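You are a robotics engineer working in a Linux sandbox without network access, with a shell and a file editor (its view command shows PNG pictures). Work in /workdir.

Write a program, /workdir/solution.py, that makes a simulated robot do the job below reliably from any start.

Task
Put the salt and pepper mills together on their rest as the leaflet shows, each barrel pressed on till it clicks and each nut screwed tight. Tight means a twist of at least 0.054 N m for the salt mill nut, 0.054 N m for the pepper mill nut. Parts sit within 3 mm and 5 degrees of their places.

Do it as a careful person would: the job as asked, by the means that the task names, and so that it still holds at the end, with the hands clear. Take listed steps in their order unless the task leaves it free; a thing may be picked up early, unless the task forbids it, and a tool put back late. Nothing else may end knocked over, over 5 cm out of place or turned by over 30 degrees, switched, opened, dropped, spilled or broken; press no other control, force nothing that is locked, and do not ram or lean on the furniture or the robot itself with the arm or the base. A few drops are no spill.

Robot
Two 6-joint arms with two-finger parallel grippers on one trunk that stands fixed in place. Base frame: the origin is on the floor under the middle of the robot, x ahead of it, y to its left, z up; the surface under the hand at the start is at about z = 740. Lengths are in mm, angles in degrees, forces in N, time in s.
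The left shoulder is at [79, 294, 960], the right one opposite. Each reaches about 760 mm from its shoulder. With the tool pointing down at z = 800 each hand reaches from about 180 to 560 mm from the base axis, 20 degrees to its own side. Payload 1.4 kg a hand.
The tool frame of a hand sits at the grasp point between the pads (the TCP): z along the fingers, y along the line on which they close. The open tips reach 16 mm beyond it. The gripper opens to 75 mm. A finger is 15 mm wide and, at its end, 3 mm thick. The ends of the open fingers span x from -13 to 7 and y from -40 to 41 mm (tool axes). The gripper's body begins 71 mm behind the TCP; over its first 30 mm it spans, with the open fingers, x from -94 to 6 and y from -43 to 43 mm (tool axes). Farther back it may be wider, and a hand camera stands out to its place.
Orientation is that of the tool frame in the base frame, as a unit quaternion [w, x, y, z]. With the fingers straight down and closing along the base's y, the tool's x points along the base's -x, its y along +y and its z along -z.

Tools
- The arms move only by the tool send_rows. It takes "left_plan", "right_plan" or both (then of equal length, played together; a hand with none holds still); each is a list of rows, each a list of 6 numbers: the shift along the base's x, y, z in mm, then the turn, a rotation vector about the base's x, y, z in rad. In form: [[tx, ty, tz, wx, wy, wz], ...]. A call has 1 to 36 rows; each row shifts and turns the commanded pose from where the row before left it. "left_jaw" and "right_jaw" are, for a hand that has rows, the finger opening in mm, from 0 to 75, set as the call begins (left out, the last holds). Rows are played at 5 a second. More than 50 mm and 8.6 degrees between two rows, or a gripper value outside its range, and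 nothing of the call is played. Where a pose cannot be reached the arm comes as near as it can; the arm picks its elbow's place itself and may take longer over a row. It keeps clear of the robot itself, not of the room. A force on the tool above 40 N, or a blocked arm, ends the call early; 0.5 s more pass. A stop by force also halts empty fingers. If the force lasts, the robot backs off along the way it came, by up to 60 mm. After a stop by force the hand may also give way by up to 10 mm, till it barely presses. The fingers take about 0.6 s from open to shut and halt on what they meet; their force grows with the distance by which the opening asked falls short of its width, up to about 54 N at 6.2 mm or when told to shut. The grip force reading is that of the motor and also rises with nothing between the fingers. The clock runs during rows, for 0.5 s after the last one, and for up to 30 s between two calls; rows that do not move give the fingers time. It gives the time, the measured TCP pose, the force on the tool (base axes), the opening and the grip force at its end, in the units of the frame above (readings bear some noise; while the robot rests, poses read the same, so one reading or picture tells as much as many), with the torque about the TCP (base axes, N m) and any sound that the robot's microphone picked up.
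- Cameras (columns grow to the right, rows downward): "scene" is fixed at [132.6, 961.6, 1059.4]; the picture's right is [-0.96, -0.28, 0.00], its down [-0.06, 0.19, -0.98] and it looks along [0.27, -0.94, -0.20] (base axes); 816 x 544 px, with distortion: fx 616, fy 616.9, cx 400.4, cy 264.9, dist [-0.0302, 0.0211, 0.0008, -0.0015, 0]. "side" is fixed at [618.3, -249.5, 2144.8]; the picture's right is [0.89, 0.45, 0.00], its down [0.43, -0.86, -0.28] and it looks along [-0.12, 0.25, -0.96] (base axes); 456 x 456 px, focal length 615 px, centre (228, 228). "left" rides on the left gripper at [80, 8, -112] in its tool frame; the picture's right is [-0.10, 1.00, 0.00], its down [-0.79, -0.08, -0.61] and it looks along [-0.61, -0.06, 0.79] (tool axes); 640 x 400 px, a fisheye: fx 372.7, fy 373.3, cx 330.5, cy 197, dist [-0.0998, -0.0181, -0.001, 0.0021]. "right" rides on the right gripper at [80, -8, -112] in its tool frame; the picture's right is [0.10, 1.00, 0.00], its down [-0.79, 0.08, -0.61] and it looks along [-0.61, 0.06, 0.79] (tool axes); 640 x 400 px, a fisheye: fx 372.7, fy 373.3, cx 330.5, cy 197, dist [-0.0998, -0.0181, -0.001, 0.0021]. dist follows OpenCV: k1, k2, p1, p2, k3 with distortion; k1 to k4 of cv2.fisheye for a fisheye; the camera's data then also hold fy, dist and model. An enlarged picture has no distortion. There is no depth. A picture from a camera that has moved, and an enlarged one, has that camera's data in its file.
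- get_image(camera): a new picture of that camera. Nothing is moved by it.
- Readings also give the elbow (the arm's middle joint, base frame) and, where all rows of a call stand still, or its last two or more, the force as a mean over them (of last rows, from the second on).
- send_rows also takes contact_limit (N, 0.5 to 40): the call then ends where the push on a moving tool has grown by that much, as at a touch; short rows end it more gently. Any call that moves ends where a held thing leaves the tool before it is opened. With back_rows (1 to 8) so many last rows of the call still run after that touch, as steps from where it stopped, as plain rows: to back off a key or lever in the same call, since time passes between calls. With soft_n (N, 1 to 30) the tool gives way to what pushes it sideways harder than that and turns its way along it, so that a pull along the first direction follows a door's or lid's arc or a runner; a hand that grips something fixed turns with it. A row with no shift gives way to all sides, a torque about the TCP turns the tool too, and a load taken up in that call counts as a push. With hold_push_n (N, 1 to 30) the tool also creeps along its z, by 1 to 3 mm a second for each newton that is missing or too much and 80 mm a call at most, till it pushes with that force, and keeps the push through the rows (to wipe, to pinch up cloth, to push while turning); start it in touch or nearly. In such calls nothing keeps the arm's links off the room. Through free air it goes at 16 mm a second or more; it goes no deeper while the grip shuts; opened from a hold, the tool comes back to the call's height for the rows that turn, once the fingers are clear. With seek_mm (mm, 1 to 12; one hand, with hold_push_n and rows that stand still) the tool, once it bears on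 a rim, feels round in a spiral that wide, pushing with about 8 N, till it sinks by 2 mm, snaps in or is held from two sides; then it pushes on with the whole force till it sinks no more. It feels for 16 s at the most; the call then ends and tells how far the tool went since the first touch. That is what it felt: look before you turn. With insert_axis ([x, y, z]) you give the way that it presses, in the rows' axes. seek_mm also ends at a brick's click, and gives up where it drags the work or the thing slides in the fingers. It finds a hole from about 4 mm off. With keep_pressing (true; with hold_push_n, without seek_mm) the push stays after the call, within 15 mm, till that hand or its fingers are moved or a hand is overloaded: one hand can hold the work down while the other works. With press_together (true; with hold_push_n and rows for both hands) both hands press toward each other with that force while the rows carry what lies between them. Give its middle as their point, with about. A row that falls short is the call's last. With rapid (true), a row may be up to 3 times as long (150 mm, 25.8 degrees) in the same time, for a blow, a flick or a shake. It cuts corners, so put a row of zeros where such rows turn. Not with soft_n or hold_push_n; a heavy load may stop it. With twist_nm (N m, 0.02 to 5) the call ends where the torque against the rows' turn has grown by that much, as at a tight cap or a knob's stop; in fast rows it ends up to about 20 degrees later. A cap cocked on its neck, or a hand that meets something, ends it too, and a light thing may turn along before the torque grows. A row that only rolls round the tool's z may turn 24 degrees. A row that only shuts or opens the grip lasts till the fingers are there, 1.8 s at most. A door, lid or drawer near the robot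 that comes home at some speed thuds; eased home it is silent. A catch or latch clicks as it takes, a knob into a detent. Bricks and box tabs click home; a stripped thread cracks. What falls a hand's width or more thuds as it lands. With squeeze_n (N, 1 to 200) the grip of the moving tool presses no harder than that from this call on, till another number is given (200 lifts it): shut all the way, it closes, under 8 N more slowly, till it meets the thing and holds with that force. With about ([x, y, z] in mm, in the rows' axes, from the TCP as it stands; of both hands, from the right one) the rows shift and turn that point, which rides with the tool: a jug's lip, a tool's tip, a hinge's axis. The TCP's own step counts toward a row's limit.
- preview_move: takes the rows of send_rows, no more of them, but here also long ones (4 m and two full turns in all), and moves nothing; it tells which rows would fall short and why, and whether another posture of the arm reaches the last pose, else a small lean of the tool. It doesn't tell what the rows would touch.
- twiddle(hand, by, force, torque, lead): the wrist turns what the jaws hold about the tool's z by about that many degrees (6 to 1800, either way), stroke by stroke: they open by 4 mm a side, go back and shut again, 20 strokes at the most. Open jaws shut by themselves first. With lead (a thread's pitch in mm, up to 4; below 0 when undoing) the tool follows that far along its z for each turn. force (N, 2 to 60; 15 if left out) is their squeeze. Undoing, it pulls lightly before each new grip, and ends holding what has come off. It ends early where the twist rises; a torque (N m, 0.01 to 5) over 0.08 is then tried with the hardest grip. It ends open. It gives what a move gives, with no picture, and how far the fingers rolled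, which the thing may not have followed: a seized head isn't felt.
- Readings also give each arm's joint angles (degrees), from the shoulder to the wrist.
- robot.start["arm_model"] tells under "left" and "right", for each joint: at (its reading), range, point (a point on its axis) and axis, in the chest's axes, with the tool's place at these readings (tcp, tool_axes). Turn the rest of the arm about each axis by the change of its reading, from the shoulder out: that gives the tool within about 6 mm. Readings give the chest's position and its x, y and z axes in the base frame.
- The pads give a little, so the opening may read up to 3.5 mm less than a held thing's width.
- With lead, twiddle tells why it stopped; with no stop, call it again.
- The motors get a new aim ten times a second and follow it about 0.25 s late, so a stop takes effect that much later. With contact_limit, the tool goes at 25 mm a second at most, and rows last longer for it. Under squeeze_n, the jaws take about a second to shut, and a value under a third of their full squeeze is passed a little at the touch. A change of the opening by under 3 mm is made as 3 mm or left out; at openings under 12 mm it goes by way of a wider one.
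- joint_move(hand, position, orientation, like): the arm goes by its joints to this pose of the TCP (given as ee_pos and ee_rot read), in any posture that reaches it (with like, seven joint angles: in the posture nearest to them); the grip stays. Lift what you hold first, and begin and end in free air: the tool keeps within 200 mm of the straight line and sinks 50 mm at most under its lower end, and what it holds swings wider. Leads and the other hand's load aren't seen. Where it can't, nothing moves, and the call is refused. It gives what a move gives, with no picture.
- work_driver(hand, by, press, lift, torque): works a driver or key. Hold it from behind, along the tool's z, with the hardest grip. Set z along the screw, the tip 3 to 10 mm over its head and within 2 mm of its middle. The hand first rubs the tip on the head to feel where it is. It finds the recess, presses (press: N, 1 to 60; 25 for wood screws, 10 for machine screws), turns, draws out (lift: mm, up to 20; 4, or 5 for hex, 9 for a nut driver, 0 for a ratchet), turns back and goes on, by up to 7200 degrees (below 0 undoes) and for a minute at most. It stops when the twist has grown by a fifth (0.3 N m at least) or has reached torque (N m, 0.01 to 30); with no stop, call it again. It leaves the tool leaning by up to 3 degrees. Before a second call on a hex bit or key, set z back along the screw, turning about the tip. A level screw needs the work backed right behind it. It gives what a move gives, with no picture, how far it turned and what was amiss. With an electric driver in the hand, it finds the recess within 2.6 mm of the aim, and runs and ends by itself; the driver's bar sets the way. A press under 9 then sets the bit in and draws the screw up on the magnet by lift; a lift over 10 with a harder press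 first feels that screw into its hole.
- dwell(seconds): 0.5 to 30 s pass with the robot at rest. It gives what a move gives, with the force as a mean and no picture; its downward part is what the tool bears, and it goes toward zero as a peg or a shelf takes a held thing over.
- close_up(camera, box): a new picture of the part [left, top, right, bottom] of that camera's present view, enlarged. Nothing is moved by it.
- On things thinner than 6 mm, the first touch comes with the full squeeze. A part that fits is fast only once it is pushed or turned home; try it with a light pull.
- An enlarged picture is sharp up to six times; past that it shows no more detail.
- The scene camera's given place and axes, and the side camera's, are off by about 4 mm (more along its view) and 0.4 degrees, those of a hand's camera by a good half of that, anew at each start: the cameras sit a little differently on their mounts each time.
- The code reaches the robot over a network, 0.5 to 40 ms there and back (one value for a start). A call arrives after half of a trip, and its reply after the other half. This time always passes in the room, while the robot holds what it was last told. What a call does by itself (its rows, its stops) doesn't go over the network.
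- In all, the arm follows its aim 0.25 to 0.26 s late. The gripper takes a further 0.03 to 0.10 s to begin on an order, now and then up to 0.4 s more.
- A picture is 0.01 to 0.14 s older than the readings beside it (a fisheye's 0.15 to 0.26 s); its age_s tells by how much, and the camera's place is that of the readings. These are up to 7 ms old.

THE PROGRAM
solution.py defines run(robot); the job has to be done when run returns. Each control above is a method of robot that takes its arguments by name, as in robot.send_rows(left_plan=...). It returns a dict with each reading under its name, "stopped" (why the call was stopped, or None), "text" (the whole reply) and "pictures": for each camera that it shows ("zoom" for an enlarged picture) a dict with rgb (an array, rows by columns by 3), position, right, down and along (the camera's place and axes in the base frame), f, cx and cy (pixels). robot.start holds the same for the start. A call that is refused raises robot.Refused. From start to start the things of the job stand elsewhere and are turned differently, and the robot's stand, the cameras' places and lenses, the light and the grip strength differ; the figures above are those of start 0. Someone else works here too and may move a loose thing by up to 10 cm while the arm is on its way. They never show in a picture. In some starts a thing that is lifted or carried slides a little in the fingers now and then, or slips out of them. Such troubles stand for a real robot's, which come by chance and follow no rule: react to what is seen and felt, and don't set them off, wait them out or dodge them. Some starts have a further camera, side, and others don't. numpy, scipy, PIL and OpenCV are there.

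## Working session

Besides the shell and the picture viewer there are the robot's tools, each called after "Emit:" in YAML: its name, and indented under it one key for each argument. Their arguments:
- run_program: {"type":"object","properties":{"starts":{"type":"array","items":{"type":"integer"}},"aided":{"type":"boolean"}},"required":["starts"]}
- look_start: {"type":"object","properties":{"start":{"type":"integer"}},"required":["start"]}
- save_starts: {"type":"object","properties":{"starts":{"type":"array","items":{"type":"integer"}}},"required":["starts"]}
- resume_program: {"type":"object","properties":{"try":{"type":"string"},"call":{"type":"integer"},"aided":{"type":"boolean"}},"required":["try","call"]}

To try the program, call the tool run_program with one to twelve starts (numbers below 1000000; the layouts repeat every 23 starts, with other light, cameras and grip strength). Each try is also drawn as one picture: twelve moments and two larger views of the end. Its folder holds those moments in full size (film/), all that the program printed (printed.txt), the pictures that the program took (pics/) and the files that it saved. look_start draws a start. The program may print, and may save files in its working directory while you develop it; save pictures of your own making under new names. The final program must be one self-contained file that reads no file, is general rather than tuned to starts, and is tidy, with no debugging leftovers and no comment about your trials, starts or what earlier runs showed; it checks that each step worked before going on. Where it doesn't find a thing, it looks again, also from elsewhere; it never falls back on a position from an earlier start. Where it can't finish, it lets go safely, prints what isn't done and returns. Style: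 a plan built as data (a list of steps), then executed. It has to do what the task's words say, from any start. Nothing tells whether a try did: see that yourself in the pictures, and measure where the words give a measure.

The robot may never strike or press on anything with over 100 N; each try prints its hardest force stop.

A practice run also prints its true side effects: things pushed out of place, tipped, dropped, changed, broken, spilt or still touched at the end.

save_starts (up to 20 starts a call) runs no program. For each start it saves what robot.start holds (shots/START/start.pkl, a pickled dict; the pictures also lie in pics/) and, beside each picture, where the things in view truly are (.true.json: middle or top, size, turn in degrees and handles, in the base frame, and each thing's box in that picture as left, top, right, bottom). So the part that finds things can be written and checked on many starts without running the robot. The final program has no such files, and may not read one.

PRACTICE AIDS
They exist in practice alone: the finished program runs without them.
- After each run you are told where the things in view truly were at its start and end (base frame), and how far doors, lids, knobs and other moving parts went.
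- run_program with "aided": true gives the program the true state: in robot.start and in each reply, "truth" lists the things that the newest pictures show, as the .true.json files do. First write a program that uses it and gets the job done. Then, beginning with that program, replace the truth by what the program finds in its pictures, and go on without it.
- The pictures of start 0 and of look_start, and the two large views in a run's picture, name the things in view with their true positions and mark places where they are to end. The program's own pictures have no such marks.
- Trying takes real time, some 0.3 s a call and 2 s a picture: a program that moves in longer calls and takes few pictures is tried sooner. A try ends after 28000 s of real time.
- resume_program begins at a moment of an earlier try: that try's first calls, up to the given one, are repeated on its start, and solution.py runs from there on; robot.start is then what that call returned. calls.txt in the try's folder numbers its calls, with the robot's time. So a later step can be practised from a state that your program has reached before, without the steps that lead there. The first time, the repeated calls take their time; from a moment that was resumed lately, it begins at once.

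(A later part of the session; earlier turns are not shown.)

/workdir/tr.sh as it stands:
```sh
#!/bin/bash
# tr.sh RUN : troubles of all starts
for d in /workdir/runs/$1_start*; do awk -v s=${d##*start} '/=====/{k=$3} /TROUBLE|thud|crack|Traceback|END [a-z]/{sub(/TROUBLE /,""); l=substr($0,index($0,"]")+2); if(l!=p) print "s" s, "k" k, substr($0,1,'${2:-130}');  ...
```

```bash
cd /workdir && cat m/e_arm.py; cat m/b_shapes.py | sed -n 120,300p
```

```text
from d_belief import *


# ---------------------------------------------------------------- one arm: its moves and its pictures

GRIP_POINT = np.array([-1.0, 0, 8])
WIDE_BOX = [180, 0, 480, 300]


def parking(side):
    return shift(250, -370 * SIDES[side], 990) @ tool_turn(0, 0)


def joint_path(side, corners):
    """How far along a path through these joint angles each of them lies, and a function that gives the angles at any distance."""
    dense = np.concatenate([np.linspace(a, b, 12, endpoint=False) for a, b in itertools.pairwise(corners)] + [corners[-1:]])
    T = forward(side, dense)
    moves = np.linalg.norm(np.diff(T[:, :3, 3], axis=0), axis=1)
    turns = Rotation.from_matrix(T[1:, :3, :3] @ np.swapaxes(T[:-1, :3, :3], 1, 2)).magnitude()
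    along = np.r_[0, np.cumsum(np.maximum(moves, 330 * np.maximum(turns, np.abs(np.diff(dense, axis=0)).max(1))) + 1e-6)]
    return along[::12], lambda marks: np.transpose([np.interp(marks, along, joint) for joint in dense.T])


def crowded_ends(length, count):
    """Distances from 0 to the length that lie closest together at both ends."""
    return length * (1 - np.cos(np.linspace(0, np.pi, count))) / 2


def paced(side, corners, pace):
    """Rows of joint angles along a path through the corners. They keep to the pace at each corner, and change it gently."""
    along, angles_at = joint_path(side, corners)
    marks = crowded_ends(along[-1], 150)
    limits = np.r_[0, np.interp(marks[1:-1], along, np.broadcast_to(pace, len(along))), 0]
    speeds = np.sqrt((limits ** 2 + 0.65 * np.max(pace) * np.abs(marks[:, None] - marks)).min(1))
    times = np.r_[0, np.cumsum(2 * np.diff(marks) / (speeds[1:] + speeds[:-1]))]
    return angles_at(np.interp(np.linspace(0, times[-1], max(3, int(times[-1]) + 2))[1:], times, marks))


class Arm:
    """An arm is sent to its aim (joint angles) plus a trim, which makes up for its sag and friction.

    Its stations are the poses that it will take, which the other arm has to keep clear of.
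    """

    def __init__(self, robot, belief, side):
        self.robot, self.side, self.reply, self.other = robot, side, robot.start, None
        self.hand = Hand(belief, side, joint_readings(side, robot.start))
        self.aim, self.trim, self.sent = self.hand.q, np.zeros(6), forward(side, self.hand.q)
        self.lens = robot.start['pictures'][side]
        self.eye = carry(inverse(self.sent), self.lens['position'][None])
        mount = pose(self.eye[0], camera_mount(side)[:3, :3])
        self.camera = Frame(belief, self.hand, mount, spread(2.3, 2.3, 2.3, 0.3, 0.3, 0.3))
        self.held, self.jaw, self.clicked = None, 75.0, False
        self.stations, self.parked = [parking(side)], False

    @property
    def opening(self):
        return self.reply[f'{self.side}_opening']

    @property
    def wrench(self):
        force = self.reply.get(f'{self.side}_mean force', self.reply[f'{self.side}_force'])
        return np.r_[force, 1000 * np.array(self.reply[f'{self.side}_moment'])]

    @contextmanager
    def stationed(self, poses):
        self.stations = poses
        try:
            yield
        finally:
            self.stations = [parking(self.side)]

    def read(self, reply):
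        """Takes in the readings of an arm that was at rest, or was stopped."""
        self.reply, q = reply, joint_readings(self.side, reply)
        if np.abs(q - self.hand.q).max() > 0.04 * DEG:
            self.hand.follow([q])

    def play(self, path, jaw=None, **options):
        """Plays joint angles, one row each, and takes in the readings."""
        if jaw is not None:
            self.jaw = options[f'{self.side}_jaw'] = float(np.clip(jaw, 0, 75))
        for part in np.array_split(np.array(path), (len(path) + 35) // 36):
            poses = [self.sent, *forward(self.side, part + self.trim)]
            rows = [step_between(a, b).round(6).tolist() for a, b in itertools.pairwise(poses)]
            self.reply = self.robot.send_rows(**{f'{self.side}_plan': rows}, **options)
            self.aim, self.sent, self.parked = part[-1], poses[-1], False
            self.clicked |= bool(re.search('heard.*(click|snap)', self.reply['text']))
            self.other.read(self.reply)
            if self.reply['stopped'] or 'out of reach' in self.reply['text']:
                self.fell_short()
            else:
                self.hand.follow(part - part[-1] + joint_readings(self.side, self.reply))

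    def fell_short(self):
        """After a move that ended early, the pose that is read becomes the commanded one. Only a small shortfall is no trouble."""
        side, reply = self.side, self.reply
        self.read(reply)
        short = step_between(self.sent, forward(side, self.hand.q))
        self.aim, self.trim, self.sent = self.hand.q, np.zeros(6), forward(side, self.hand.q)
        if reply['stopped']:
            raise (Slip if 'left the tool' in reply['stopped'] else Trouble)(f"the {side} arm was stopped: {reply['stopped']}")
        position, orientation, like = (np.array(reply[f'{side}_{name}']).tolist() for name in ('ee_pos', 'ee_rot', 'joint angles'))
        with suppress(self.robot.Refused):
            self.read(self.robot.joint_move(hand=side, position=position, orientation=orientation, like=like))
        if np.linalg.norm(short[:3]) > 8 or np.linalg.norm(short[3:]) > 4 * DEG:
            raise Trouble(f'a pose was out of the reach of the {side} arm')

    def hold(self, rows, **options):
        self.play([self.aim] * rows, **options)

    def open(self, jaw):
        for _ in range(3):
            with suppress(Slip):
                self.hold(3, jaw=jaw)
            if self.opening > self.jaw - 5:
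                return
        raise Trouble(f'the fingers of the {self.side} hand do not open')

    def relax(self, still=0, **options):
        """Takes the push off the hand where it is."""
        self.move([self.hand.q], 20, still, **options)

    def shut(self, squeeze):
        self.relax(4, jaw=0, squeeze_n=squeeze)
        for _ in range(3):
            if self.reply[f'{self.side}_grip_force'] < 3:
                self.hold(2)

    def has(self, part):
        """Whether the fingers are as far apart as they are round this part."""
        return max(PARTS[part.kind].width - 8, 2.5) < self.opening < 2 * max(part.shape.bands)[0] + 2

    def rebase(self, part=0.8, wanted=None):
        """Trims by a part of the lag behind the aim, or behind the wanted angles; the next move makes up for it."""
        trim = np.clip(self.trim + part * ((self.aim if wanted is None else wanted) - self.hand.q), -4 * DEG, 4 * DEG)
        self.trim, self.aim = trim, self.aim + self.trim - trim

    def drop_trim(self):
        self.aim, self.trim = self.aim + self.trim, np.zeros(6)

    def reaches(self, T):
        return self.hand.readings_for(T)[1] > 2 * DEG

    def joints(self, T, push=0.0, point=GRIP_POINT):
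        """The joint angles to ask for so that the hand has the pose while it pushes straight down at the point."""
        q, room = self.hand.readings_for(T)
        if room < 0:
            raise Trouble(f'a pose is beyond the reach of the {self.side} arm')
        return q - push * rises(self.side, q, point) / STIFFNESS if push else q

    def move(self, corners, pace=32, still=2, **options):
        """Goes through the corners. Pictures are a little late, so the last rows stand still."""
        self.play([*paced(self.side, np.array([self.aim, *corners]), pace), *[corners[-1]] * still], **options)

    def glide(self, T, pace=12, **options):
        """Moves the hand along a straight line."""
        start = self.hand.pose
        count = int(np.linalg.norm(T[:3, 3] - start[:3, 3]) / 15) + 1
        self.move([self.joints(between(start, T, (k + 1) / count)) for k in range(count)], pace, 1, **options)

    def miss(self, T, point=GRIP_POINT):
        """How far a point of the hand is from where the pose would put it."""
        return (carry(self.hand.pose, point[None]) - carry(T, point[None]))[0]

    def settle(self, T, point=GRIP_POINT, tolerance=1.1):
        """Works the hand onto a pose in free air, against the friction of its joints. It gives up where it rests on something."""
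        for _ in range(5):
            if np.linalg.norm(self.miss(T, point)) < tolerance or self.wrench[2] > 4:
                return
            self.rebase()
            self.play([self.joints(T)])

    def picture(self, points=None):
        """An enlarged picture that holds the points, or a wide one. An outstretched arm is slow to come to rest."""
        if self.hand.q[2] < 36 * DEG:
            self.hold(2)
        box = WIDE_BOX
        if points is not None:
            seen = carry(inverse(self.camera.pose), points)
            flat = np.clip(seen[:, :2] / np.maximum(seen[:, 2:], 10), (-0.9, -0.6), (0.9, 0.4))
            half = max(0.55 * np.ptp(flat, axis=0).max(), 50 / max(seen[:, 2].mean(), 100), 0.15)
            middle = (flat.min(0) + flat.max(0)) / 2
            middle[1] = max(middle[1], half - 0.62)
            lens = self.lens
            K = np.array([[lens['f'], 0, lens['cx']], [0, lens['fy'], lens['cy']], [0, 0, 1]])
            corners = cv2.fisheye.distortPoints((middle + half * grid([-1, 1], [-1, 1]))[None], K, lens['dist'])[0]
            box = [corners[:2, 0].mean(), corners[::2, 1].mean(), corners[2:, 0].mean(), corners[1::2, 1].mean()]
            box = np.clip(np.round(box), 0, [640, 400] * 2).astype(int).tolist()
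        for _ in range(2):
            picture = self.robot.close_up(camera=self.side, box=box)['pictures']['zoom']
            if np.linalg.norm(carry(forward(self.side, self.hand.q), self.eye) - picture['position']) < 2:
                break
            self.hold(2)
        return View(picture)
        self.solid = cv2.erode(self.solid, np.ones((3, 3), np.uint8))
        self.skin = np.concatenate([arc((0, 0, z), radius, 9).points for radius, bottom, top in self.bands
                                    for z in np.linspace(bottom, top, int((top - bottom) / 9) + 2)])
        self.restings = [self._resting(angle * DEG) for angle in tilts]
        self.leanings = list(filter(self.leans, map(self._resting, np.arange(12, 180, 12) * DEG)))

    def leans(self, T):
        return min(abs(tilt(T) - tilt(resting)) for resting in self.restings) * self.height > 4

    def _resting(self, angle):
        lowest = ((self.section - [0, self.height / 2]) @ [-np.sin(angle), np.cos(angle)]).min()
        return shift(z=-lowest) @ spin(1, angle) @ shift(*-self.centre)

    @staticmethod
    def _spread(counts):
        counts = np.ceil(counts).astype(int)
        return np.repeat(np.arange(len(counts)), counts), np.concatenate([(np.arange(n) + 0.5) / max(n, 1) for n in counts])

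    def hides(self, eye, points):
        ray = unit(eye - points)
        a = np.maximum((ray[:, :2] ** 2).sum(1), 1e-6)
        b = (ray[:, :2] * points[:, :2]).sum(1) / a
        half = np.sqrt(np.maximum(b ** 2 - ((points[:, :2] ** 2).sum(1) - self.radius ** 2) / a, 0))
        ends = np.sort((np.array([0, self.height]) - points[:, 2:]) / (ray[:, 2:] + 1e-9), axis=1)
        first, last = np.maximum(np.maximum(-b - half, ends[:, 0]), 0.5), np.minimum(-b + half, ends[:, 1])
        X = points[:, None] + ray[:, None] * (first[:, None] + (last - first)[:, None] * np.linspace(0, 1, 24) ** 1.5)[..., None]
        rows = np.clip(X[..., 2] * 10 + 10.5, 0, self.solid.shape[0] - 1).astype(int)
        columns = np.minimum(np.hypot(X[..., 0], X[..., 1]) * 10 + 0.5, self.solid.shape[1] - 1).astype(int)
        return (last > first) & self.solid[rows, columns].any(1)

    def turned_edges(self, eye):
        """The outline and the creases of the turned body, hidden or not."""
        out, bearing = np.hypot(eye[0], eye[1]), np.arctan2(eye[1], eye[0])
        at = self.section[self.side_of] + self.sides[self.side_of] * self.part_of[:, None]
        normal = self.normals[self.side_of]
        cosine = (at[:, 0] * normal[:, 0] - normal[:, 1] * (eye[2] - at[:, 1])) / (normal[:, 0] * out + 1e-9)
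        grazed = (np.abs(cosine) < 1) & (normal[:, 0] > 0)
        along = unit(self.sides[self.side_of[grazed]])
        parts = []
        for sign in (1, -1):
            a = bearing + sign * np.arccos(cosine[grazed])
            parts.append(Edges(*(np.c_[v[:, 0] * np.cos(a), v[:, 0] * np.sin(a), v[:, 1]] for v in (at[grazed], along))))
        at = self.section[self.corner_of]
        to_eye = np.c_[out * np.cos(self.angle_of - bearing) - at[:, 0], eye[2] - at[:, 1]]
        after, before = ((to_eye * self.normals[self.corner_of - k]).sum(1) > 0 for k in (0, 1))
        shown = (after != before) | (self.sharp[self.corner_of] & after)
        at, a = at[shown], self.angle_of[shown]
        parts.append(Edges(np.c_[at[:, 0] * np.cos(a), at[:, 0] * np.sin(a), at[:, 1]], np.c_[-np.sin(a), np.cos(a), 0 * a]))
        return join_edges(parts)

    def edges(self, eye, key=None):
        edges = self.turned_edges(eye)
        return evened(pick_edges(edges, ~self.hides(eye, edges.points)), eye, self.centre, self.step)

    def wall(self, eye):
        """Samples on the outer wall of the lowest band where it is turned to the eye, and how squarely it faces it."""
        at = self.section[self.side_of] + self.sides[self.side_of] * self.part_of[:, None]
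        normal, (_, bottom, top) = self.normals[self.side_of], self.bands[0]
        chosen = (normal[:, 0] > 0.9) & (np.abs(at[:, 1] - (bottom + top) / 2) < 0.36 * (top - bottom))
        facing = unit([np.hypot(*eye[:2]), eye[2]] - at[chosen].mean(0)) @ normal[chosen].mean(0)
        arcs = [arc((0, 0, z), radius, radius / 5, np.arctan2(eye[1], eye[0]) - 0.9, 1.8) for radius, z in at[chosen]]
        return join_edges(arcs), max(facing, 0)

    def key_edges(self, eye, angle):
        turns = spin(2, angle + np.arange(0, 2 * np.pi - 0.01, self.key_period))
        return join_edges([moved_edges(T, self.key(self, eye @ T[:3, :3])) for T in turns])

    def distance(self, points):
        out, best = np.hypot(points[..., 0], points[..., 1]), np.inf
        for radius, bottom, top in self.bands:
            a, b = out - radius, np.maximum(bottom - points[..., 2], points[..., 2] - top)
            best = np.minimum(best, np.hypot(np.maximum(a, 0), np.maximum(b, 0)) + np.minimum(np.maximum(a, b), 0))
        return best


class Shaft(Lathe):
    """The shaft: turned at both ends, with a square bar between them."""

    def edges(self, eye, key=None):
        edges = super().edges(eye)
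        if key is None:
            return edges
        z = edges.points[:, 2]
        return join_edges([pick_edges(edges, (z < BAR_BOTTOM - 0.1) | (z > BAR_TOP + 0.1)), self.key_edges(eye, key)])


def slot_edges(shape, eye):
    """The walls of a slot in the foot's spigot, and the side of the bridge below it."""
    parts = [polyline([(BRIDGE, -10, BRIDGE_TOP), (BRIDGE, 10, BRIDGE_TOP)], 1.0)]
    for y in (-SLOT / 2, SLOT / 2):
        parts.append(polyline([(18, y, 28), (21.3, y, 28)], 0.4))
        if eye[1] * y < y * y:
            parts.append(polyline([(17, y, 20), (22.3, y, 20)], 0.8))
        for x in (17, 22.3):
            if eye[1] * y < y * y or (eye[0] > x) == (x > 20):
                parts.append(polyline([(x, y, 20), (x, y, 27)], 0.8))
    edges = join_edges(parts)
    return pick_edges(edges, ~shape.hides(eye, edges.points + 6 * unit(eye - edges.points)))


def lug_edges(shape, eye):
    """The edges of a lug, but for those that cannot be told from the ring's outline."""
    edges = box_edges((16.9, -LUG / 2, LUG_BOTTOM), (LUG_OUT, LUG / 2, LUG_TOP), eye, 0.5)
    off_axis = np.abs(np.cross(unit((edges.points - eye) * [1, 1, 0]), edges.points)[:, 2])
    return pick_edges(edges, ~shape.hides(eye, edges.points) & (np.abs(off_axis - shape.radius) > 1.4))


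def square_hole_edges(shape, eye):
    return polyline([(SQUARE / 2, -SQUARE / 2, 36), (SQUARE / 2, SQUARE / 2, 36)], 0.4)


def bar_edges(shape, eye):
    a = BAR / 2
    edges = join_edges([polyline([(a, a, BAR_BOTTOM), (a, a, BAR_TOP)], 1.1), polyline([(a, -a, BAR_TOP), (a, a, BAR_TOP)], 1.1)])
    return pick_edges(edges, np.full(len(edges.points), eye[0] > a or eye[1] > a))


def rounded_rectangle(a, b, z, radius):
    lines = []
    for k, (x, y) in enumerate(((1, 1), (-1, 1), (-1, -1), (1, -1))):
        lines.append(arc((x * (a - radius), y * (b - radius), z), radius, 2.0, k * np.pi / 2, np.pi / 2))
        ends = [(x * a, radius - b, z), (x * a, b - radius, z)] if x == y else [(radius - a, y * b, z), (a - radius, y * b, z)]
        lines.append(polyline(ends, 2.0))
    return lines


def rest_lines():
    """The rest's outline, its two recesses and the dot beside each."""
    circles = [arc((x + dx, y, 20), radius, 2.0) for x in (-50, 50) for dx, y, radius in ((0, 9.5, 28.15), (-28, -36, 8))]
    return rounded_rectangle(100, 52, 20, 12.4) + circles


def finger_lines():
    """The outline of the open fingertips as the hand's camera sees it."""
    corners = (((5.2, 37.5, 12.7), (-6.6, 37.5, 11.7), (-27.1, 37.5, -15.7)),
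               ((5.55, 40.23, 13.5), (5.9, 41.83, 3.3), (6.5, 44.37, -13.7)), ((5.2, 37.7, 12.7), (5.2, 38.9, 12.7)))
    return [polyline(np.array(line) * (1, sign, 1), step) for sign in (-1, 1) for line, step in zip(corners, (1, 1, 0.2))]


SLOT, LUG, LUG_BOTTOM, LUG_TOP, LUG_OUT, SQUARE = 6.8, 5.8, 5.2, 11.3, 21.5, 6.4
BRIDGE, BRIDGE_TOP, BAR, BAR_BOTTOM, BAR_TOP = 8.6, 4.0, 5.85, 25.5, 138.0
SHAPES = {
    'rest': Block((-100, -52, 0), (100, 52, 20), rest_lines(), 2 * np.pi),
    'holder': Block((-62, -26, 0), (62, 26, 18), rounded_rectangle(62, 26, 18, 5), np.pi),
    'fingers': Block((-28, -45, -16), (7, 45, 16), finger_lines(), 2 * np.pi),
    'foot': Lathe([(3.2, 0), (26.2, 0), (27, 0.8), (27, 20), (22.5, 20), (22.5, 27), (21.5, 28), (18.25, 28), (17.25, 27),
                   (17.25, 16), (13, 16), (13, 4), (4.3, 4), (3.2, 3)], (0, 90, 180), slot_edges, np.pi, [(27, 0, 20), (22.5, 20, 28)]),
    'shaft': Shaft([(0, 0), (2.2, 0), (3, 0.8), (3, 3.6), (11.4, 3.6), (11.4, 8), (6.35, BAR_BOTTOM), (3.6, BAR_BOTTOM), (3.6, BAR_TOP),
                    (2.4, BAR_TOP), (2.4, 149.3), (1.7, 150), (0, 150)], (0, 93.5), bar_edges, np.pi / 2, [(11.4, 4, 26), (4.2, 0, 150)]),
    'ring': Lathe([(13, 0), (16.2, 0), (17, 0.8), (17, 22), (10.5, 22), (10.5, 14), (12.3, 0.8)], (0, 90, 180), lug_edges, np.pi,
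                  [(17, 0, 22), (LUG_OUT, LUG_BOTTOM, LUG_TOP)]),
    'sleeve': Lathe([(5.5, 0), (7.5, 0), (7.5, 22), (5.5, 22), (4.5, 21), (4.5, 1)], (0, 90)),
    'barrel': Lathe([(23.8, 0), (27, 0), (27, 12), (25.8, 20), (24, 28), (22.9, 36), (22.2, 44), (22.05, 52), (22.5, 60),
                     (23.4, 68), (24.8, 76), (25.5, 81), (25, 84), (16, 84), (16, 60), (17.3, 10), (23.8, 10)], (0, 91.2, 180),
                    bands=[(27, 0, 24), (24, 24, 72), (25.5, 72, 84)]),
    'collar': Lathe([(6, 0), (14.2, 0), (15, 0.8), (15, 7), (21, 7), (21, 10), (12, 10), (12, 18), (11, 19), (4.5, 19),
                     (4.5, 1.5)], (0, 90, 180), bands=[(21, 0, 10), (12, 10, 19)]),
    'head': Lathe([(0, 0), (24, 0), (25.2, 3), (25.7, 7), (25.9, 12), (26, 17), (25.35, 22), (23.9, 26), (21.55, 29),
                   (18.8, 32), (11, 34.7), (6, 35.7), (0, 36)], (0, 92, 110, 180), square_hole_edges, np.pi / 2),
    'nut': Lathe([(0, 4), (4.1, 0), (7.3, 0), (7.3, 3), (9.8, 5), (9.8, 15), (7, 18), (0, 18)], (0, 82, 180)),
}

# How each part is handled. seat: its height over the floor of the recess. entries: the heights above the seat at which
# it enters another thing closely. slides: the height at which it may be let go. sits: the height under which it is then seen
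# to be on. grips: the heights on the part at which it is taken from its top and from its bottom. width: its width there.
Handling = namedtuple('Handling', 'seat entries slides sits grips width')
PARTS = {
    'foot': Handling(0, [(7, 'rest')], 3, 2.4, (17.5, 6), 54),
    'shaft': Handling(0.7, [(12, 'foot')], 2.5, 2.4, (72, 72), 6),
    'ring': Handling(16, [(12, 'foot')], 4.3, 2.4, (20.5, 2), 34),
    'sleeve': Handling(27.5, [(124, 'shaft')], 35, 2.4, (15, 7), 15),
    'barrel': Handling(20, [(8, 'foot')], 9.5, 9.5, (46, 46), 46),
    'collar': Handling(97, [(54, 'shaft'), (7, 'barrel')], 3.5, 2.4, (20, -1.5), 28),
    'head': Handling(107, [(44, 'shaft')], 5, 2.4, (14, 12), 52),
    'nut': Handling(143, [(8, 'head')], 5.9, 7.3, (12, 8), 19.6),
}
HOVER, RECESS, SHAFT_TIP = 40, 7, 151
```

```bash
cd /workdir && ./tr.sh 030 200; cat lg.sh lr.sh
```

```text
s115 k5 [244] the shaft is held up 14 mm above its seat
s115 k3 [264] the shaft is not where it should be
s115 k5 [369] the shaft is held up 3 mm above its seat
s115 k24 [1561] a pose was out of the reach of the right arm
s117 k4 [205] the foot is not where it should be
s117 k17 [934] no way is found to bring the head to its place
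s117 k17 [960] END no way is found to bring the head to its place
s118 k4 [134] the foot is not where it should be
s118 k7 [302] the shaft is not where it should be
s119 k9 [417] the left arm was stopped: stopped in row 7 (left hand): the force on the tool changed by as much as was asked; the commanded pose now lies on the row's line, as far along as the tool got
s120 k5 [209] the shaft is held up 11 mm above its seat
s120 k15 [651] the collar is not between the fingers
s122 k4 [131] the foot is not where it should be
s123 k19 [935] the nut is held up 7 mm above its seat
s124 k7 [315] a pose was out of the reach of the left arm
s124 k10 [506] the left arm was stopped: stopped in row 6 (left hand): the held thing left the tool; the commanded pose is now the measured one
s124 k15 [710] the left arm was stopped: stopped in row 8 (left hand): the held thing left the tool; the commanded pose is now the measured one
s124 k15 [723] the collar is not between the fingers
s124 k19 [972] the nut is held up 7 mm above its seat
s128 k4 [146] the foot is not where it should be
s134 k13 [519] a pose is beyond the reach of the right arm
s134 k16 [725] the collar is not where it should be
s137 k15 [618] the collar is not between the fingers
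#!/bin/bash
# lg.sh run step [max lines]
sed -n "/===== $2 /,\$p" /workdir/runs/$1/log.txt | grep -v "^  File\|^    [a-z~^]\|^     *[~^]" | cut -c1-140 | grep -v "${4:-zzzz}" | head -${3:-100}
#!/bin/bash
# lr.sh run from to [exclude]
awk -F'[][]' -v a=$2 -v b=$3 '$2>=a && $2<=b' /workdir/runs/$1/log.txt | grep -v "${4:-zzzz}" | sed -E 's/ +/ /g; s/\[ /[/g' | cut -c1-${5:-150}
```

```bash
cd /workdir && ./lr.sh 030_start120 640 655 zzz 220; echo; ./lr.sh 030_start137 606 660 zzz 220; echo; ./lr.sh 030_start124 695 730 zzz 220
```

```text
[642] v219 l see rest 0.87 s4 n108 d[1.2 -0.7 0.2 -0.1 0. ] 
[642] v219 l see barrel 0.69 s5 n301 d[-0.7 0.7 0.1 0.4 0.4] 
[642] SEATED pepper barrel [0.8 0.4 -0.1] tilt 0.2 TRUE 
[642] ===== 15 fit the salt mill's collar clock 1014 real 1503 cpu 126
[642] PLAN collar at [446.6 -305.8 749.5] right pitch 45 bearing 0 pick 0.5 total 1.0
[645] v220 r see collar 0.63 s3 n244 d[0.7 0.4 -0.9 -0.4 -0.2] 
[647] v221 r see collar 0.64 s3 n242 d[0.8 0. -0.7 -0.4 -0.3] 
[651] grip collar 0.0 off [3.5 0.2 0.4] force [-0.1 -0.3 0.2] pads on part [-2.2 0.2 17.2]
[651] TROUBLE the collar is not between the fingers

[607] v222 l see rest 0.77 s6 n225 d[0.1 -0. -0.4 -0.3 0. ] 
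[607] v222 l see barrel 0.71 s8 n302 d[0.7 -0.8 0.4 0.3 0.2] 
[607] SEATED pepper barrel [-0. -1.3 0.7] tilt 0.2 TRUE 
[607] ===== 15 fit the salt mill's collar clock 896 real 1358 cpu 106
[607] PLAN collar at [528.2 -177.7 749.6] right pitch 42 bearing 10 pick 0.4 total 0.8
[610] v223 r see collar 0.68 s1 n236 d[-0.7 -0.3 -0.1 0. 0. ] 
[612] v224 r see collar 0.65 s0 n242 d[-0. -0.2 0.1 0. -0.2] 
[618] grip collar 0.3 off [1.2 -0.7 0.7] force [-0.4 -0.3 0.3] pads on part [-0.3 -0.7 18.7]
[618] TROUBLE the collar is not between the fingers
[623] v225 r see holder 0.96 s4 n163 d[-0.1 -0. 0.9 0.2 -0.3] 
[623] v225 r see collar 0.54 s3 n179 d[-0. 0.3 0.8 0.5 -0.3] 
[624] v226 inspect collar 0.63 at [559.1 -174.4] -> [('collar', 0.76, 9.4), ('collar', 0.76, 9.3), ('collar', 0.43, 3.4)]
[624] v226 r see collar 0.75 s0 n253 d[-0. -0. 0.5 -0.1 0.1] 
[624] PLAN collar at [559.4 -174.6 749.5] right pitch 36 bearing 50 pick 0.5 total 1.1
[626] v227 r see collar 0.72 s2 n239 d[-0.8 -1.1 0.3 0.1 0. ] 
[628] v228 r see collar 0.66 s2 n235 d[-0.2 -0.9 0.1 0.2 -0.1] 
[631] grip collar 0.0 off [2.5 -1.6 1.9] force [-0.1 -0.1 -0.1] pads on part [0.7 -1.7 17. ]
[631] TROUBLE the collar is not between the fingers
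[636] v229 r see holder 0.96 s3 n163 d[-0.1 -0.2 0.8 0.1 -0.3] 
[637] v230 inspect collar 0.62 at [572.3 -159.4] -> [('collar', 0.76, 9.3), ('collar', 0.75, 9.2), ('collar', 0.41, 3.0)]
[637] v230 r see collar 0.75 s0 n267 d[0. -0. 0.5 -0.1 0.1] 
[637] PLAN collar at [572.6 -159.5 749.5] right pitch 36 bearing 340 pick 0.8 total 1.4
[639] v231 r see collar 0.71 s1 n240 d[-0.5 0.1 0.2 -0.2 -0.2] 
[641] v232 r see collar 0.69 s2 n245 d[-0.5 0.4 0. -0.2 -0.3] 
[649] grip collar 22.6 off [1.2 -0.4 0.5] force [-0.4 -0.1 0.2] pads on part [-0.8 -0.2 18.9]
[652] v233 r see collar 0.66 s0 n206 d[0.1 -0.1 0.2 -0.1 -0.1] 
[652] place 0.6098028172368 True [504.5 77.1 853.7]
[653] WATCH cost 2.0 dist 300 from vertical 69 own 60 apart 82
[656] v234 r see collar 0.64 s0 n204 d[-0.1 -0. 0.1 0.1 0. ] 
[656] v235 l see collar 0.56 s1 n167 d[-0. -0.5 -0.2 -0.6 -0.4] 
[656] v236 r see shaft 0.64 s9 n189 d[0. -2.5 0.4 0.4 0.1] 
[656] v237 l see shaft 0.57 s8 n131 d[-1.4 4.3 1.2 0.2 -0.1] 
[656] line_up miss [-0.1 -1.2 7.9] turn [-0.1 0.2 -0.6]
[657] lower 78.9 p0 miss [-0.8 -1.1 -3.1] F [-3.6 -2.4 -2.4]
[658] lower 71.9 p0 miss [-1. -2. -7.] F [1.1 0.5 -0.6]
[659] lower 60.8 p0 miss [0.3 -0.1 -5.4] F [3.8 4.2 0.9]
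[660] lower 53.9 p0 miss [-1.6 0.7 -7.9] F [2.6 2.3 -0.1]

[697] v237 l see barrel 0.69 s4 n273 d[1.7 -0.5 -0.4 -0.1 -0.1] 
[697] SEATED pepper barrel [0. -0.1 -0.1] tilt 0.2 TRUE 
[697] ===== 15 fit the salt mill's collar clock 1024 real 1454 cpu 123
[697] PLAN collar at [405. -196. 749.5] left pitch 36 bearing 310 pick 0.2 total 0.4
[699] v238 l see collar 0.69 s2 n239 d[-0.3 1.1 0.2 -0.2 -0.1] 
[701] v239 l see collar 0.65 s1 n238 d[-0.1 0.3 0.6 -0.3 -0.1] 
[709] grip collar 22.3 off [-0.5 0.3 -0.5] force [-0.2 0.1 -0.1] pads on part [0.3 0.1 20.7]
[710] !! send_rows stopped in row 8 (left hand): the held thing left the tool; the commanded pose is now the measured one stopped in row 8 (left hand): the held thing left the tool; the commanded pose is now the measured
[710] TROUBLE the left arm was stopped: stopped in row 8 (left hand): the held thing left the tool; the commanded pose is now the measured one
[716] v240 inspect collar 0.61 at [403.6 -185.8] -> [('collar', 0.77, 9.2), ('collar', 0.75, 9.0), ('collar', 0.39, 2.6)]
[716] v240 l see collar 0.74 s1 n250 d[-0. 0.1 0.9 -0.2 -0.1] 
[716] PLAN collar at [404.1 -186.9 749.5] left pitch 36 bearing 270 pick 0.7 total 0.9
[718] v241 l see collar 0.77 s1 n228 d[-0.3 1.1 0. -0.3 0.2] 
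[720] v242 l see collar 0.67 s1 n233 d[0.2 -0. 0.4 -0.3 0.1] 
[723] grip collar 0.0 off [2.3 -0.9 2.7] force [0.9 -1.4 -0.1] pads on part [-0.9 0.3 16.5]
[723] TROUBLE the collar is not between the fingers
[730] v243 inspect collar 0.55 at [402. -213.5] -> [('collar', 0.78, 9.7), ('collar', 0.76, 9.4), ('collar', 0.42, 3.3)]
[730] v243 l see collar 0.77 s1 n263 d[-0. 0. 1.1 -0.2 -0.1] 
[730] PLAN collar at [401.8 -213.2 749.5] left pitch 42 bearing 340 pick 1.3 total 1.7
```

```bash
cd /workdir && ./lr.sh 030_start115 225 400 "key " 170
```

```text
[226] v99 l see rest 0.86 s4 n107 d[-2.5 -4.7 -0.6 -0.4 -0.1] MOVED
[226] v100 r see rest 0.76 s5 n149 d[3.6 6.6 -0.8 0.3 0.1] MOVED
[226] v101 l see shaft 0.69 s4 n159 d[0.1 -0.2 -0.5 0.1 0.3] 
[226] v102 r see shaft 0.78 s6 n171 d[-0.4 -1. 0.4 -0.1 -0.3] 
[226] v103 l see foot 0.67 s20 n430 d[-2.3 -6. 0.7 0.2 0.8] MOVED
[226] v104 r see foot 0.62 s5 n399 d[-1. -0.7 1.5 -0.4 -0.3] 
[226] line_up miss [-1.8 2.8 -0.5] turn [0.5 0.3 0.2]
[229] v105 l see rest 0.95 s4 n93 d[-2.1 -4.3 -0.2 -0.5 -0.2] MOVED
[229] v106 r see rest 0.76 s3 n149 d[2.9 5. -0.5 0.3 0.1] MOVED
[229] v107 l see shaft 0.71 s3 n155 d[-0.1 0.1 -0. 0.1 0.2] 
[229] v108 r see shaft 0.82 s7 n169 d[-0.7 -1.8 0.4 -0.1 -0.3] 
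[229] v109 l see foot 0.68 s4 n425 d[0.1 -1.1 -0.8 0. 0.3] 
[229] v110 r see foot 0.66 s2 n388 d[-0.5 -1.1 0.6 -0.2 -0.3] 
[229] line_up miss [0.1 1.2 -2.2] turn [0.1 -0. 0.2]
[230] lower 42.1 p0 miss [0.4 -0.4 2.6] F [-1. -0.4 -1.5]
[231] lower 37.1 p0 miss [-0.1 0.2 2.6] F [0.1 0.5 0.7]
[232] lower 32.1 p0 miss [0.5 0.3 2.9] F [-0.2 -0.4 -0.3]
[233] lower 27.1 p0 miss [-0.4 0.7 3.1] F [0.5 -0.4 -0.1]
[234] lower 22.1 p0 miss [0. 0.2 1.3] F [0.2 0.3 -1.3]
[235] lower 17.1 p0 miss [-0.3 0.1 1.3] F [-1. -0.2 0.4]
[236] lower 14.6 p0 miss [-0.7 0.5 1.9] F [-0.5 0.2 0. ]
[237] lower 12.1 p0 miss [0.5 -0.9 2.6] F [0.1 0.4 0.7]
[238] lower 9.6 p0 miss [0.9 -0.8 4.5] F [0.4 -1.3 1.9]
[239] lower 10.6 p1 miss [0.8 -0.7 3.5] F [0.1 1. 4.1]
[240] lower 10.6 p2 miss [0.4 -0.7 3.1] F [-0.9 0.3 1.2]
[241] lower 10.2 p3 miss [0.3 -0.6 3.1] F [-1.9 1.3 4.5]
[242] wiggle 13.3 -> 14.1 [0.7 -1. 2.5]
[243] wiggle 13.3 -> 14.1 [1.7 -1.5 3.3]
[244] wiggle 13.3 -> 13.9 [0.9 -0.1 2.8]
[244] TROUBLE the shaft is held up 14 mm above its seat
[244] ===== 3 fit the salt mill's foot clock 379 real 685 cpu 65
[250] v111 l see shaft 0.75 s2 n156 d[-0. 0.2 0.3 -0.1 0. ] 
[252] lower 9.9 p0 miss [-0. 0.4 -0.7] F [-1.1 1.7 -0.2]
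[253] lower 7.4 p0 miss [-0.9 2. -2.9] F [-1.3 2.5 -1.6]
[254] lower 3.0 p0 miss [-1.4 2.1 0.1] F [-0.3 0.4 1.8]
[255] lower 0.5 p0 miss [-1.6 1.8 2.4] F [0. 0.6 1.7]
[256] lower -2.0 p0 miss [0.3 -1.3 4.7] F [-0.5 -0.7 3.7]
[257] lower -0.8 p1 miss [0. -1.3 3.6] F [0.4 0.7 2.8]
[258] lower -0.7 p2 miss [-0.1 -1.4 3.2] F [0.3 -1. 4.9]
[259] lower -1.0 p3 miss [-0.4 -1.4 3. ] F [0.1 0.4 5.9]
[263] v112 l see shaft 0.09 s1 n421 d[0. -2.3 0.3 0. -0. ] 
[264] v113 l see shaft 0.09 s1 n418 d[-1.9 -0.9 -0.2 0.1 -0.1] 
[264] TROUBLE the shaft is not where it should be
[267] v114 l see foot 0.19 s1 n503 d[-1.1 0. 0.1 0.3 0. ] 
[267] v114 l see nut 0.53 s2 n155 d[-0.9 1.7 2.1 -0.7 -0.3] 
[268] v115 inspect shaft 0.54 at [334. -120.6] -> [('shaft', 0.43, 3.3), ('shaft', 0.41, 3.0)]
[270] v116 l see foot 0.24 s3 n544 d[-0.4 0.1 0.8 -0.4 -0.4] 
[270] v116 l see nut 0.46 s1 n166 d[-0.2 -1.5 -1.1 -0.5 0.3] 
[272] v117 l see nut 0.49 s2 n162 d[-1.2 -0.4 0. -0.2 -0.6] 
[273] v118 inspect shaft 0.55 at [333.9 -119.9] -> [('shaft', 0.52, 5.1), ('shaft', 0.52, 5.0)]
[275] v119 l see barrel 0.46 s8 n462 d[1. -1.4 -0.5 -0.7 0.1] 
[275] v119 l see rest 0.91 s10 n351 d[-3.5 -5.1 1.3 0.1 -0.5] MOVED
[275] v119 l see foot 0.43 s1 n483 d[0.1 -0.1 -0.4 -0.1 -0.1] 
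[275] v119 l see nut 0.53 s6 n168 d[-1.6 1.7 2.5 -0.6 -0.1] 
[276] v120 inspect shaft 0.59 at [333.8 -121. ] -> [('shaft', 0.46, 3.7), ('shaft', 0.46, 3.7)]
[278] v121 l see barrel 0.53 s2 n444 d[-0.6 -0.6 -0.4 -0.3 0.1] 
[280] v122 l see head 0.95 s8 n132 d[-0.5 0.2 3. 0. -0.1] 
[280] v122 l see foot 0.19 s1 n609 d[0.4 0.3 0.4 0.1 -0.3] 
[280] v122 l see shaft 0.78 s11 n303 d[-0.9 -0.7 -0.5 0.5 -0.4] 
[280] v122 l see ring 0.72 s27 n175 d[4.1 -0.1 -1.8 0. -0.2] 
[280] v122 l see holder 0.95 s0 n167 d[-0.4 -0.2 0.1 -0. -0.1] MOVED
[280] v122 l see collar 0.59 s2 n250 d[-1. 0.2 1.2 -0.3 -0. ] 
[280] v122 l see collar 0.56 s3 n239 d[0. 0.8 0.6 -0.3 -0.7] 
[280] v122 l see nut 0.52 s15 n165 d[0.6 0.8 2. -0.2 0.3] 
[280] v122 l see sleeve 0.60 s6 n229 d[-0.7 0.2 1.6 -0.9 -0.6] 
[284] v123 l see head 0.72 s4 n130 d[0.3 1.7 2.2 0.1 -0.1] 
[284] v123 l see head 0.61 s3 n123 d[0.6 -0.6 -1.8 -0. -0.2] 
[284] v123 l see foot 0.22 s3 n421 d[0.9 0.3 -1. 0.2 -0. ] 
[284] v123 l see ring 0.78 s1 n146 d[-0.4 -0. 0.3 -0.4 -0.2] 
[284] v123 l see collar 0.55 s5 n239 d[-2.8 1.7 1.9 -0.4 -0.8] 
[284] v123 l see nut 0.62 s2 n173 d[-0.3 0.6 0.7 -0.2 -0.7] 
[284] v123 l see sleeve 0.51 s3 n220 d[-1.6 0.8 1.2 -0.7 -0.2] 
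[287] v124 r see shaft 0.76 s2 n316 d[-0.6 -0.3 0.4 0. -0.1] 
[287] v124 r see ring 0.88 s0 n144 d[0.5 0.1 -0.4 -0. -0.1] 
[287] v124 r see holder 0.94 s7 n144 d[-0.4 -0.3 -0.2 0.1 0.2] 
[287] v124 r see collar 0.64 s1 n251 d[0.5 0.4 -0.3 -0.3 -0.1] 
[289] v125 r see shaft 0.63 s3 n327 d[-0.4 -0.1 -0.7 0. 0.1] 
[289] v125 r see ring 0.83 s1 n123 d[-0.6 0.2 0.6 0.1 0.1] 
[289] v125 r see collar 0.69 s2 n238 d[-0.5 0.1 0.3 0. -0. ] 
[289] v125 r see sleeve 0.70 s1 n220 d[0.1 -0.1 0.1 -0.2 -0.1] 
[289] v125 r see sleeve 0.82 s2 n232 d[-0.5 -0.1 0.4 -0.2 -0. ] 
[293] v126 r see barrel 0.91 s5 n223 d[-1.6 -1.6 0. 0. 0.3] 
[293] v126 r see ring 0.78 s6 n173 d[0. -0.2 1.1 -0.2 -0.3] 
[293] v126 r see sleeve 0.67 s6 n201 d[-0. -0.8 0.6 -0.4 -0.1] 
[299] v127 l see collar 0.65 s2 n173 d[-0.5 0.2 0.4 -0.8 -0.4] 
[299] v127 l see sleeve 0.65 s3 n222 d[-0.7 0.2 1. -0.8 -0.6] 
[300] v128 inspect shaft 0.65 at [692.7 378.4] -> []
[302] v129 l see barrel 0.63 s5 n344 d[-1.5 2. 0.7 0. -0.2] 
[304] v130 l see barrel 0.76 s2 n376 d[-1. 0.5 0.2 0.1 0.2] 
[308] v131 l see barrel 0.53 s1 n392 d[0.8 -0.3 0.9 -0.2 -0.1] 
[308] v131 l see foot 0.54 s3 n522 d[-0.8 0. 0.2 -0.3 0.1] 
[308] v131 l see nut 0.48 s1 n169 d[-0.3 -0. 0.4 0.1 -0.5] 
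[309] v132 inspect shaft 0.53 at [333.6 -120.2] -> [('shaft', 0.54, 5.2), ('shaft', 0.53, 5.0)]
[309] v132 l see shaft 0.54 s0 n318 d[0.1 -0. 0.2 -0. 0. ] 
[309] PLAN foot at [398.8 6.2 769.3] right pitch 18 bearing 270 pick 0.0 total 0.0
[312] v133 r see rest 0.83 s0 n155 d[-0.2 0.2 -0.2 -0. -0. ] 
[312] v133 r see foot 0.59 s25 n476 d[3.8 4.1 -1.8 -0.3 0.7] MOVED
[314] v134 r see rest 0.77 s4 n141 d[0. 0.6 0.1 0.1 0.2] 
[314] v134 r see foot 0.69 s4 n457 d[0.6 1. -1.1 0.3 -0.2] 
[316] ===== 5 fit the salt mill's shaft clock 654 real 1167 cpu 286
[316] PLAN shaft at [340.1 -194.4 747.5] right pitch -42 bearing 180 pick 8.2 total 9.5
[322] v135 r see rest 0.80 s3 n155 d[-0.6 -1.1 -1.5 -0.3 -0. ] 
[322] v135 r see shaft 0.72 s16 n365 d[-0.3 -2. 0.5 0.3 1.6] MOVED
[327] v136 r see rest 0.65 s0 n124 d[-0. -0.2 0. 0. -0.1] 
[327] v136 r see shaft 0.63 s8 n419 d[0.2 0.5 -0.2 -0.4 0.6] 
[331] grip shaft 5.0 off [-1.6 -0.6 -0.1] force [-0.4 -0.1 0.8] pads on part [-1.3 0.6 71. ]
[337] v137 r see rest 0.79 s0 n188 d[-0.5 0.2 -0.1 0. 0. ] 
[337] v137 r see shaft 0.63 s2 n229 d[-0.5 5.1 -0.6 0.3 -1.8] MOVED
[337] place 1.3477093768616568 True [403.1 11. 755.8]
[339] WATCH cost 1.0 dist 300 from vertical 69 own 7 apart 75
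[342] v138 r see rest 0.81 s2 n119 d[0.7 -1.1 -0.6 -0.3 -0.1] 
[342] v139 l see rest 0.88 s4 n82 d[1.1 -2.4 -2.2 -0.2 0. ] MOVED
[342] v140 r see shaft 0.56 s5 n232 d[0.1 -0.1 -0.1 -0.1 -0. ] 
[342] v141 l see shaft 0.50 s1 n175 d[-2.6 5.3 7.5 3.2 1.5] MOVED
[342] v142 r see shaft 0.48 s10 n232 d[2.4 -2.6 0.4 -1.8 -1.5] 
[342] v142 r see foot 0.74 s16 n173 d[-3.3 5.5 0.2 0.5 0.2] MOVED
[342] v143 l see foot 0.67 s3 n387 d[0.5 0.7 -0.3 0.2 -0.4] 
[342] line_up miss [0.6 -0.4 10.2] turn [1.4 0.2 0.7]
[343] lower 54.5 p0 miss [-0.1 -1.1 -1.8] F [0.3 -0.6 0.1]
[344] lower 48.7 p0 miss [2.4 0.7 1.4] F [0.2 0. 0.1]
[345] lower 43.7 p0 miss [-1. -0.8 -0.5] F [-0.1 0.2 -0.2]
[346] lower 38.7 p0 miss [0.2 0.1 0.8] F [3.1 0.2 -0.8]
[347] lower 33.7 p0 miss [0.4 0.2 2.2] F [0.5 -0.5 -0.8]
[348] lower 28.7 p0 miss [-0.5 -0.3 1.1] F [0.4 0.1 -0.2]
[349] lower 23.7 p0 miss [-0.4 -0.3 1.5] F [-0.3 0.2 0.2]
[350] lower 18.7 p0 miss [1. 0.3 1.3] F [0.2 0.2 0.9]
[351] lower 16.2 p0 miss [0.1 -0. 0.1] F [-0.9 -0.4 -0.4]
[352] lower 13.7 p0 miss [0.3 -0.1 1.4] F [-0.5 -0.7 -0.2]
[353] lower 11.2 p0 miss [-0.3 1.7 2.4] F [1.9 0.6 0. ]
[354] lower 11.2 p0 miss [-1.2 0.8 1. ] F [-1.5 -1.6 -0.7]
[355] lower 8.7 p0 miss [-1.9 0.6 1. ] F [-1.4 -1. -0.6]
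[356] lower 6.2 p0 miss [-1.5 0.4 2.3] F [-3.2 -1.1 -0.6]
[357] lower 3.7 p0 miss [-1.4 0.6 3.1] F [-1.4 -0.2 0.5]
[358] lower 1.2 p0 miss [-0.4 1.4 4.3] F [0.4 0.3 -0.5]
[359] lower -1.3 p0 miss [-0.8 1.6 4.9] F [1.5 0.2 0.9]
[360] lower -3.8 p0 miss [-0.9 1.6 7.2] F [-1.1 0. 1.3]
[361] lower -0.1 p1 miss [-0.5 1.5 4. ] F [0.7 0.2 0.5]
[362] lower 0.4 p2 miss [-1.5 1.4 2.5] F [-2.5 -0.5 2.2]
[363] lower -2.1 p0 miss [-1.1 2.2 5.9] F [0.5 0.7 0. ]
[364] lower 0.3 p1 miss [-1.3 1.9 3. ] F [-2.1 -1. 1.9]
[365] lower -0.2 p2 miss [-0.7 2. 3.7] F [1.6 0.8 2.1]
[366] lower 0.0 p3 miss [-0.8 1.7 2.9] F [0.8 -0.2 5.3]
[367] wiggle 3.0 -> 3.2 [0.3 0.1 3.1]
[368] wiggle 3.0 -> 3.3 [0.9 1.1 2.6]
[369] wiggle 3.0 -> 3.5 [1. 0.4 2.3]
[369] TROUBLE the shaft is held up 3 mm above its seat
[374] v144 r see rest 0.91 s7 n159 d[-1.9 1.5 -0.3 -0.2 -0. ] 
[374] v144 r see shaft 0.60 s1 n226 d[1. -1.7 -6.8 -1. -0.6] MOVED
[374] place 1.345029591321225 True [404.6 9.3 756. ]
[376] WATCH cost 1.7 dist 300 from vertical 69 own 6 apart 75
[379] v145 r see rest 0.86 s2 n126 d[0.5 -0.1 -0.4 -0.1 -0.2] 
[379] v146 l see rest 0.71 s2 n160 d[-0.4 -0.1 -1.4 0.2 0.2] 
[379] v147 r see shaft 0.58 s2 n228 d[0.3 -0.7 -0.2 -0.3 -0.1] 
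[379] v148 l see shaft 0.64 s5 n177 d[-0.3 3.3 6.6 1.8 -0.1] MOVED
[379] v149 r see shaft 0.50 s6 n233 d[0. -0.1 -0.8 0.1 0.2] 
[379] v149 r see foot 0.78 s5 n140 d[0.4 -0.9 -0.1 0.2 0.2] 
[379] v150 l see foot 0.68 s3 n375 d[-0.3 1. 0.4 -0.1 -0.1] 
[379] line_up miss [-0.6 2.3 6.3] turn [1.1 0.4 -0.6]
[380] lower 49.7 p0 miss [0.9 -0.9 1.9] F [-3.1 -0.8 0.7]
[381] lower 44.7 p0 miss [2.7 0.1 4.7] F [-0.4 -0.7 -1. ]
[382] lower 39.7 p0 miss [2.1 -0.2 5.7] F [-1. 0.6 -1.8]
[383] lower 34.7 p0 miss [0.7 -1.1 2.8] F [-0.4 0.4 0.7]
[384] lower 29.7 p0 miss [-1.2 -0.6 2.8] F [-1.2 -0.5 0.7]
[385] lower 24.7 p0 miss [-0. 0.2 3.8] F [-0.4 -0.2 0. ]
[386] lower 19.7 p0 miss [-0.3 0.5 3.1] F [0.4 0.1 0.2]
[387] lower 14.7 p0 miss [-1. 0.2 2.6] F [1.6 -0.7 0. ]
[388] lower 12.2 p0 miss [-1.3 0.7 1. ] F [2.3 1.2 0.5]
[389] lower 12.2 p0 miss [-1.7 0.5 1.2] F [-1.8 -0.9 -0.3]
[390] lower 12.2 p0 miss [-0.3 0.4 1. ] F [0.2 1. -0.6]
[391] lower 9.7 p0 miss [0.8 0.8 3. ] F [0.1 0. 0.5]
[392] lower 9.7 p0 miss [-0.1 0.2 2.8] F [-1.4 -0.9 -0.8]
[393] lower 7.2 p0 miss [0.2 0.5 5. ] F [-2.4 -0.4 2.1]
[394] lower 8.6 p1 miss [0.5 0.4 3.3] F [2.3 -0.2 2.8]
[395] lower 8.5 p2 miss [-0.1 0.4 3.1] F [-4. -0.4 2.4]
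[396] lower 8.0 p3 miss [0.7 0.5 3.3] F [-1.2 -0.3 3.2]
[397] wiggle 11.4 -> 11.9 [1.8 0.8 1.2]
[398] wiggle 11.4 -> 12.1 [3. 0.6 1.8]
[399] wiggle 11.4 -> 3.3 [2.1 0.7 -0.1]
[400] lower 0.8 p0 miss [0.5 1.4 2. ] F [-0.2 -0.3 0.6]
```

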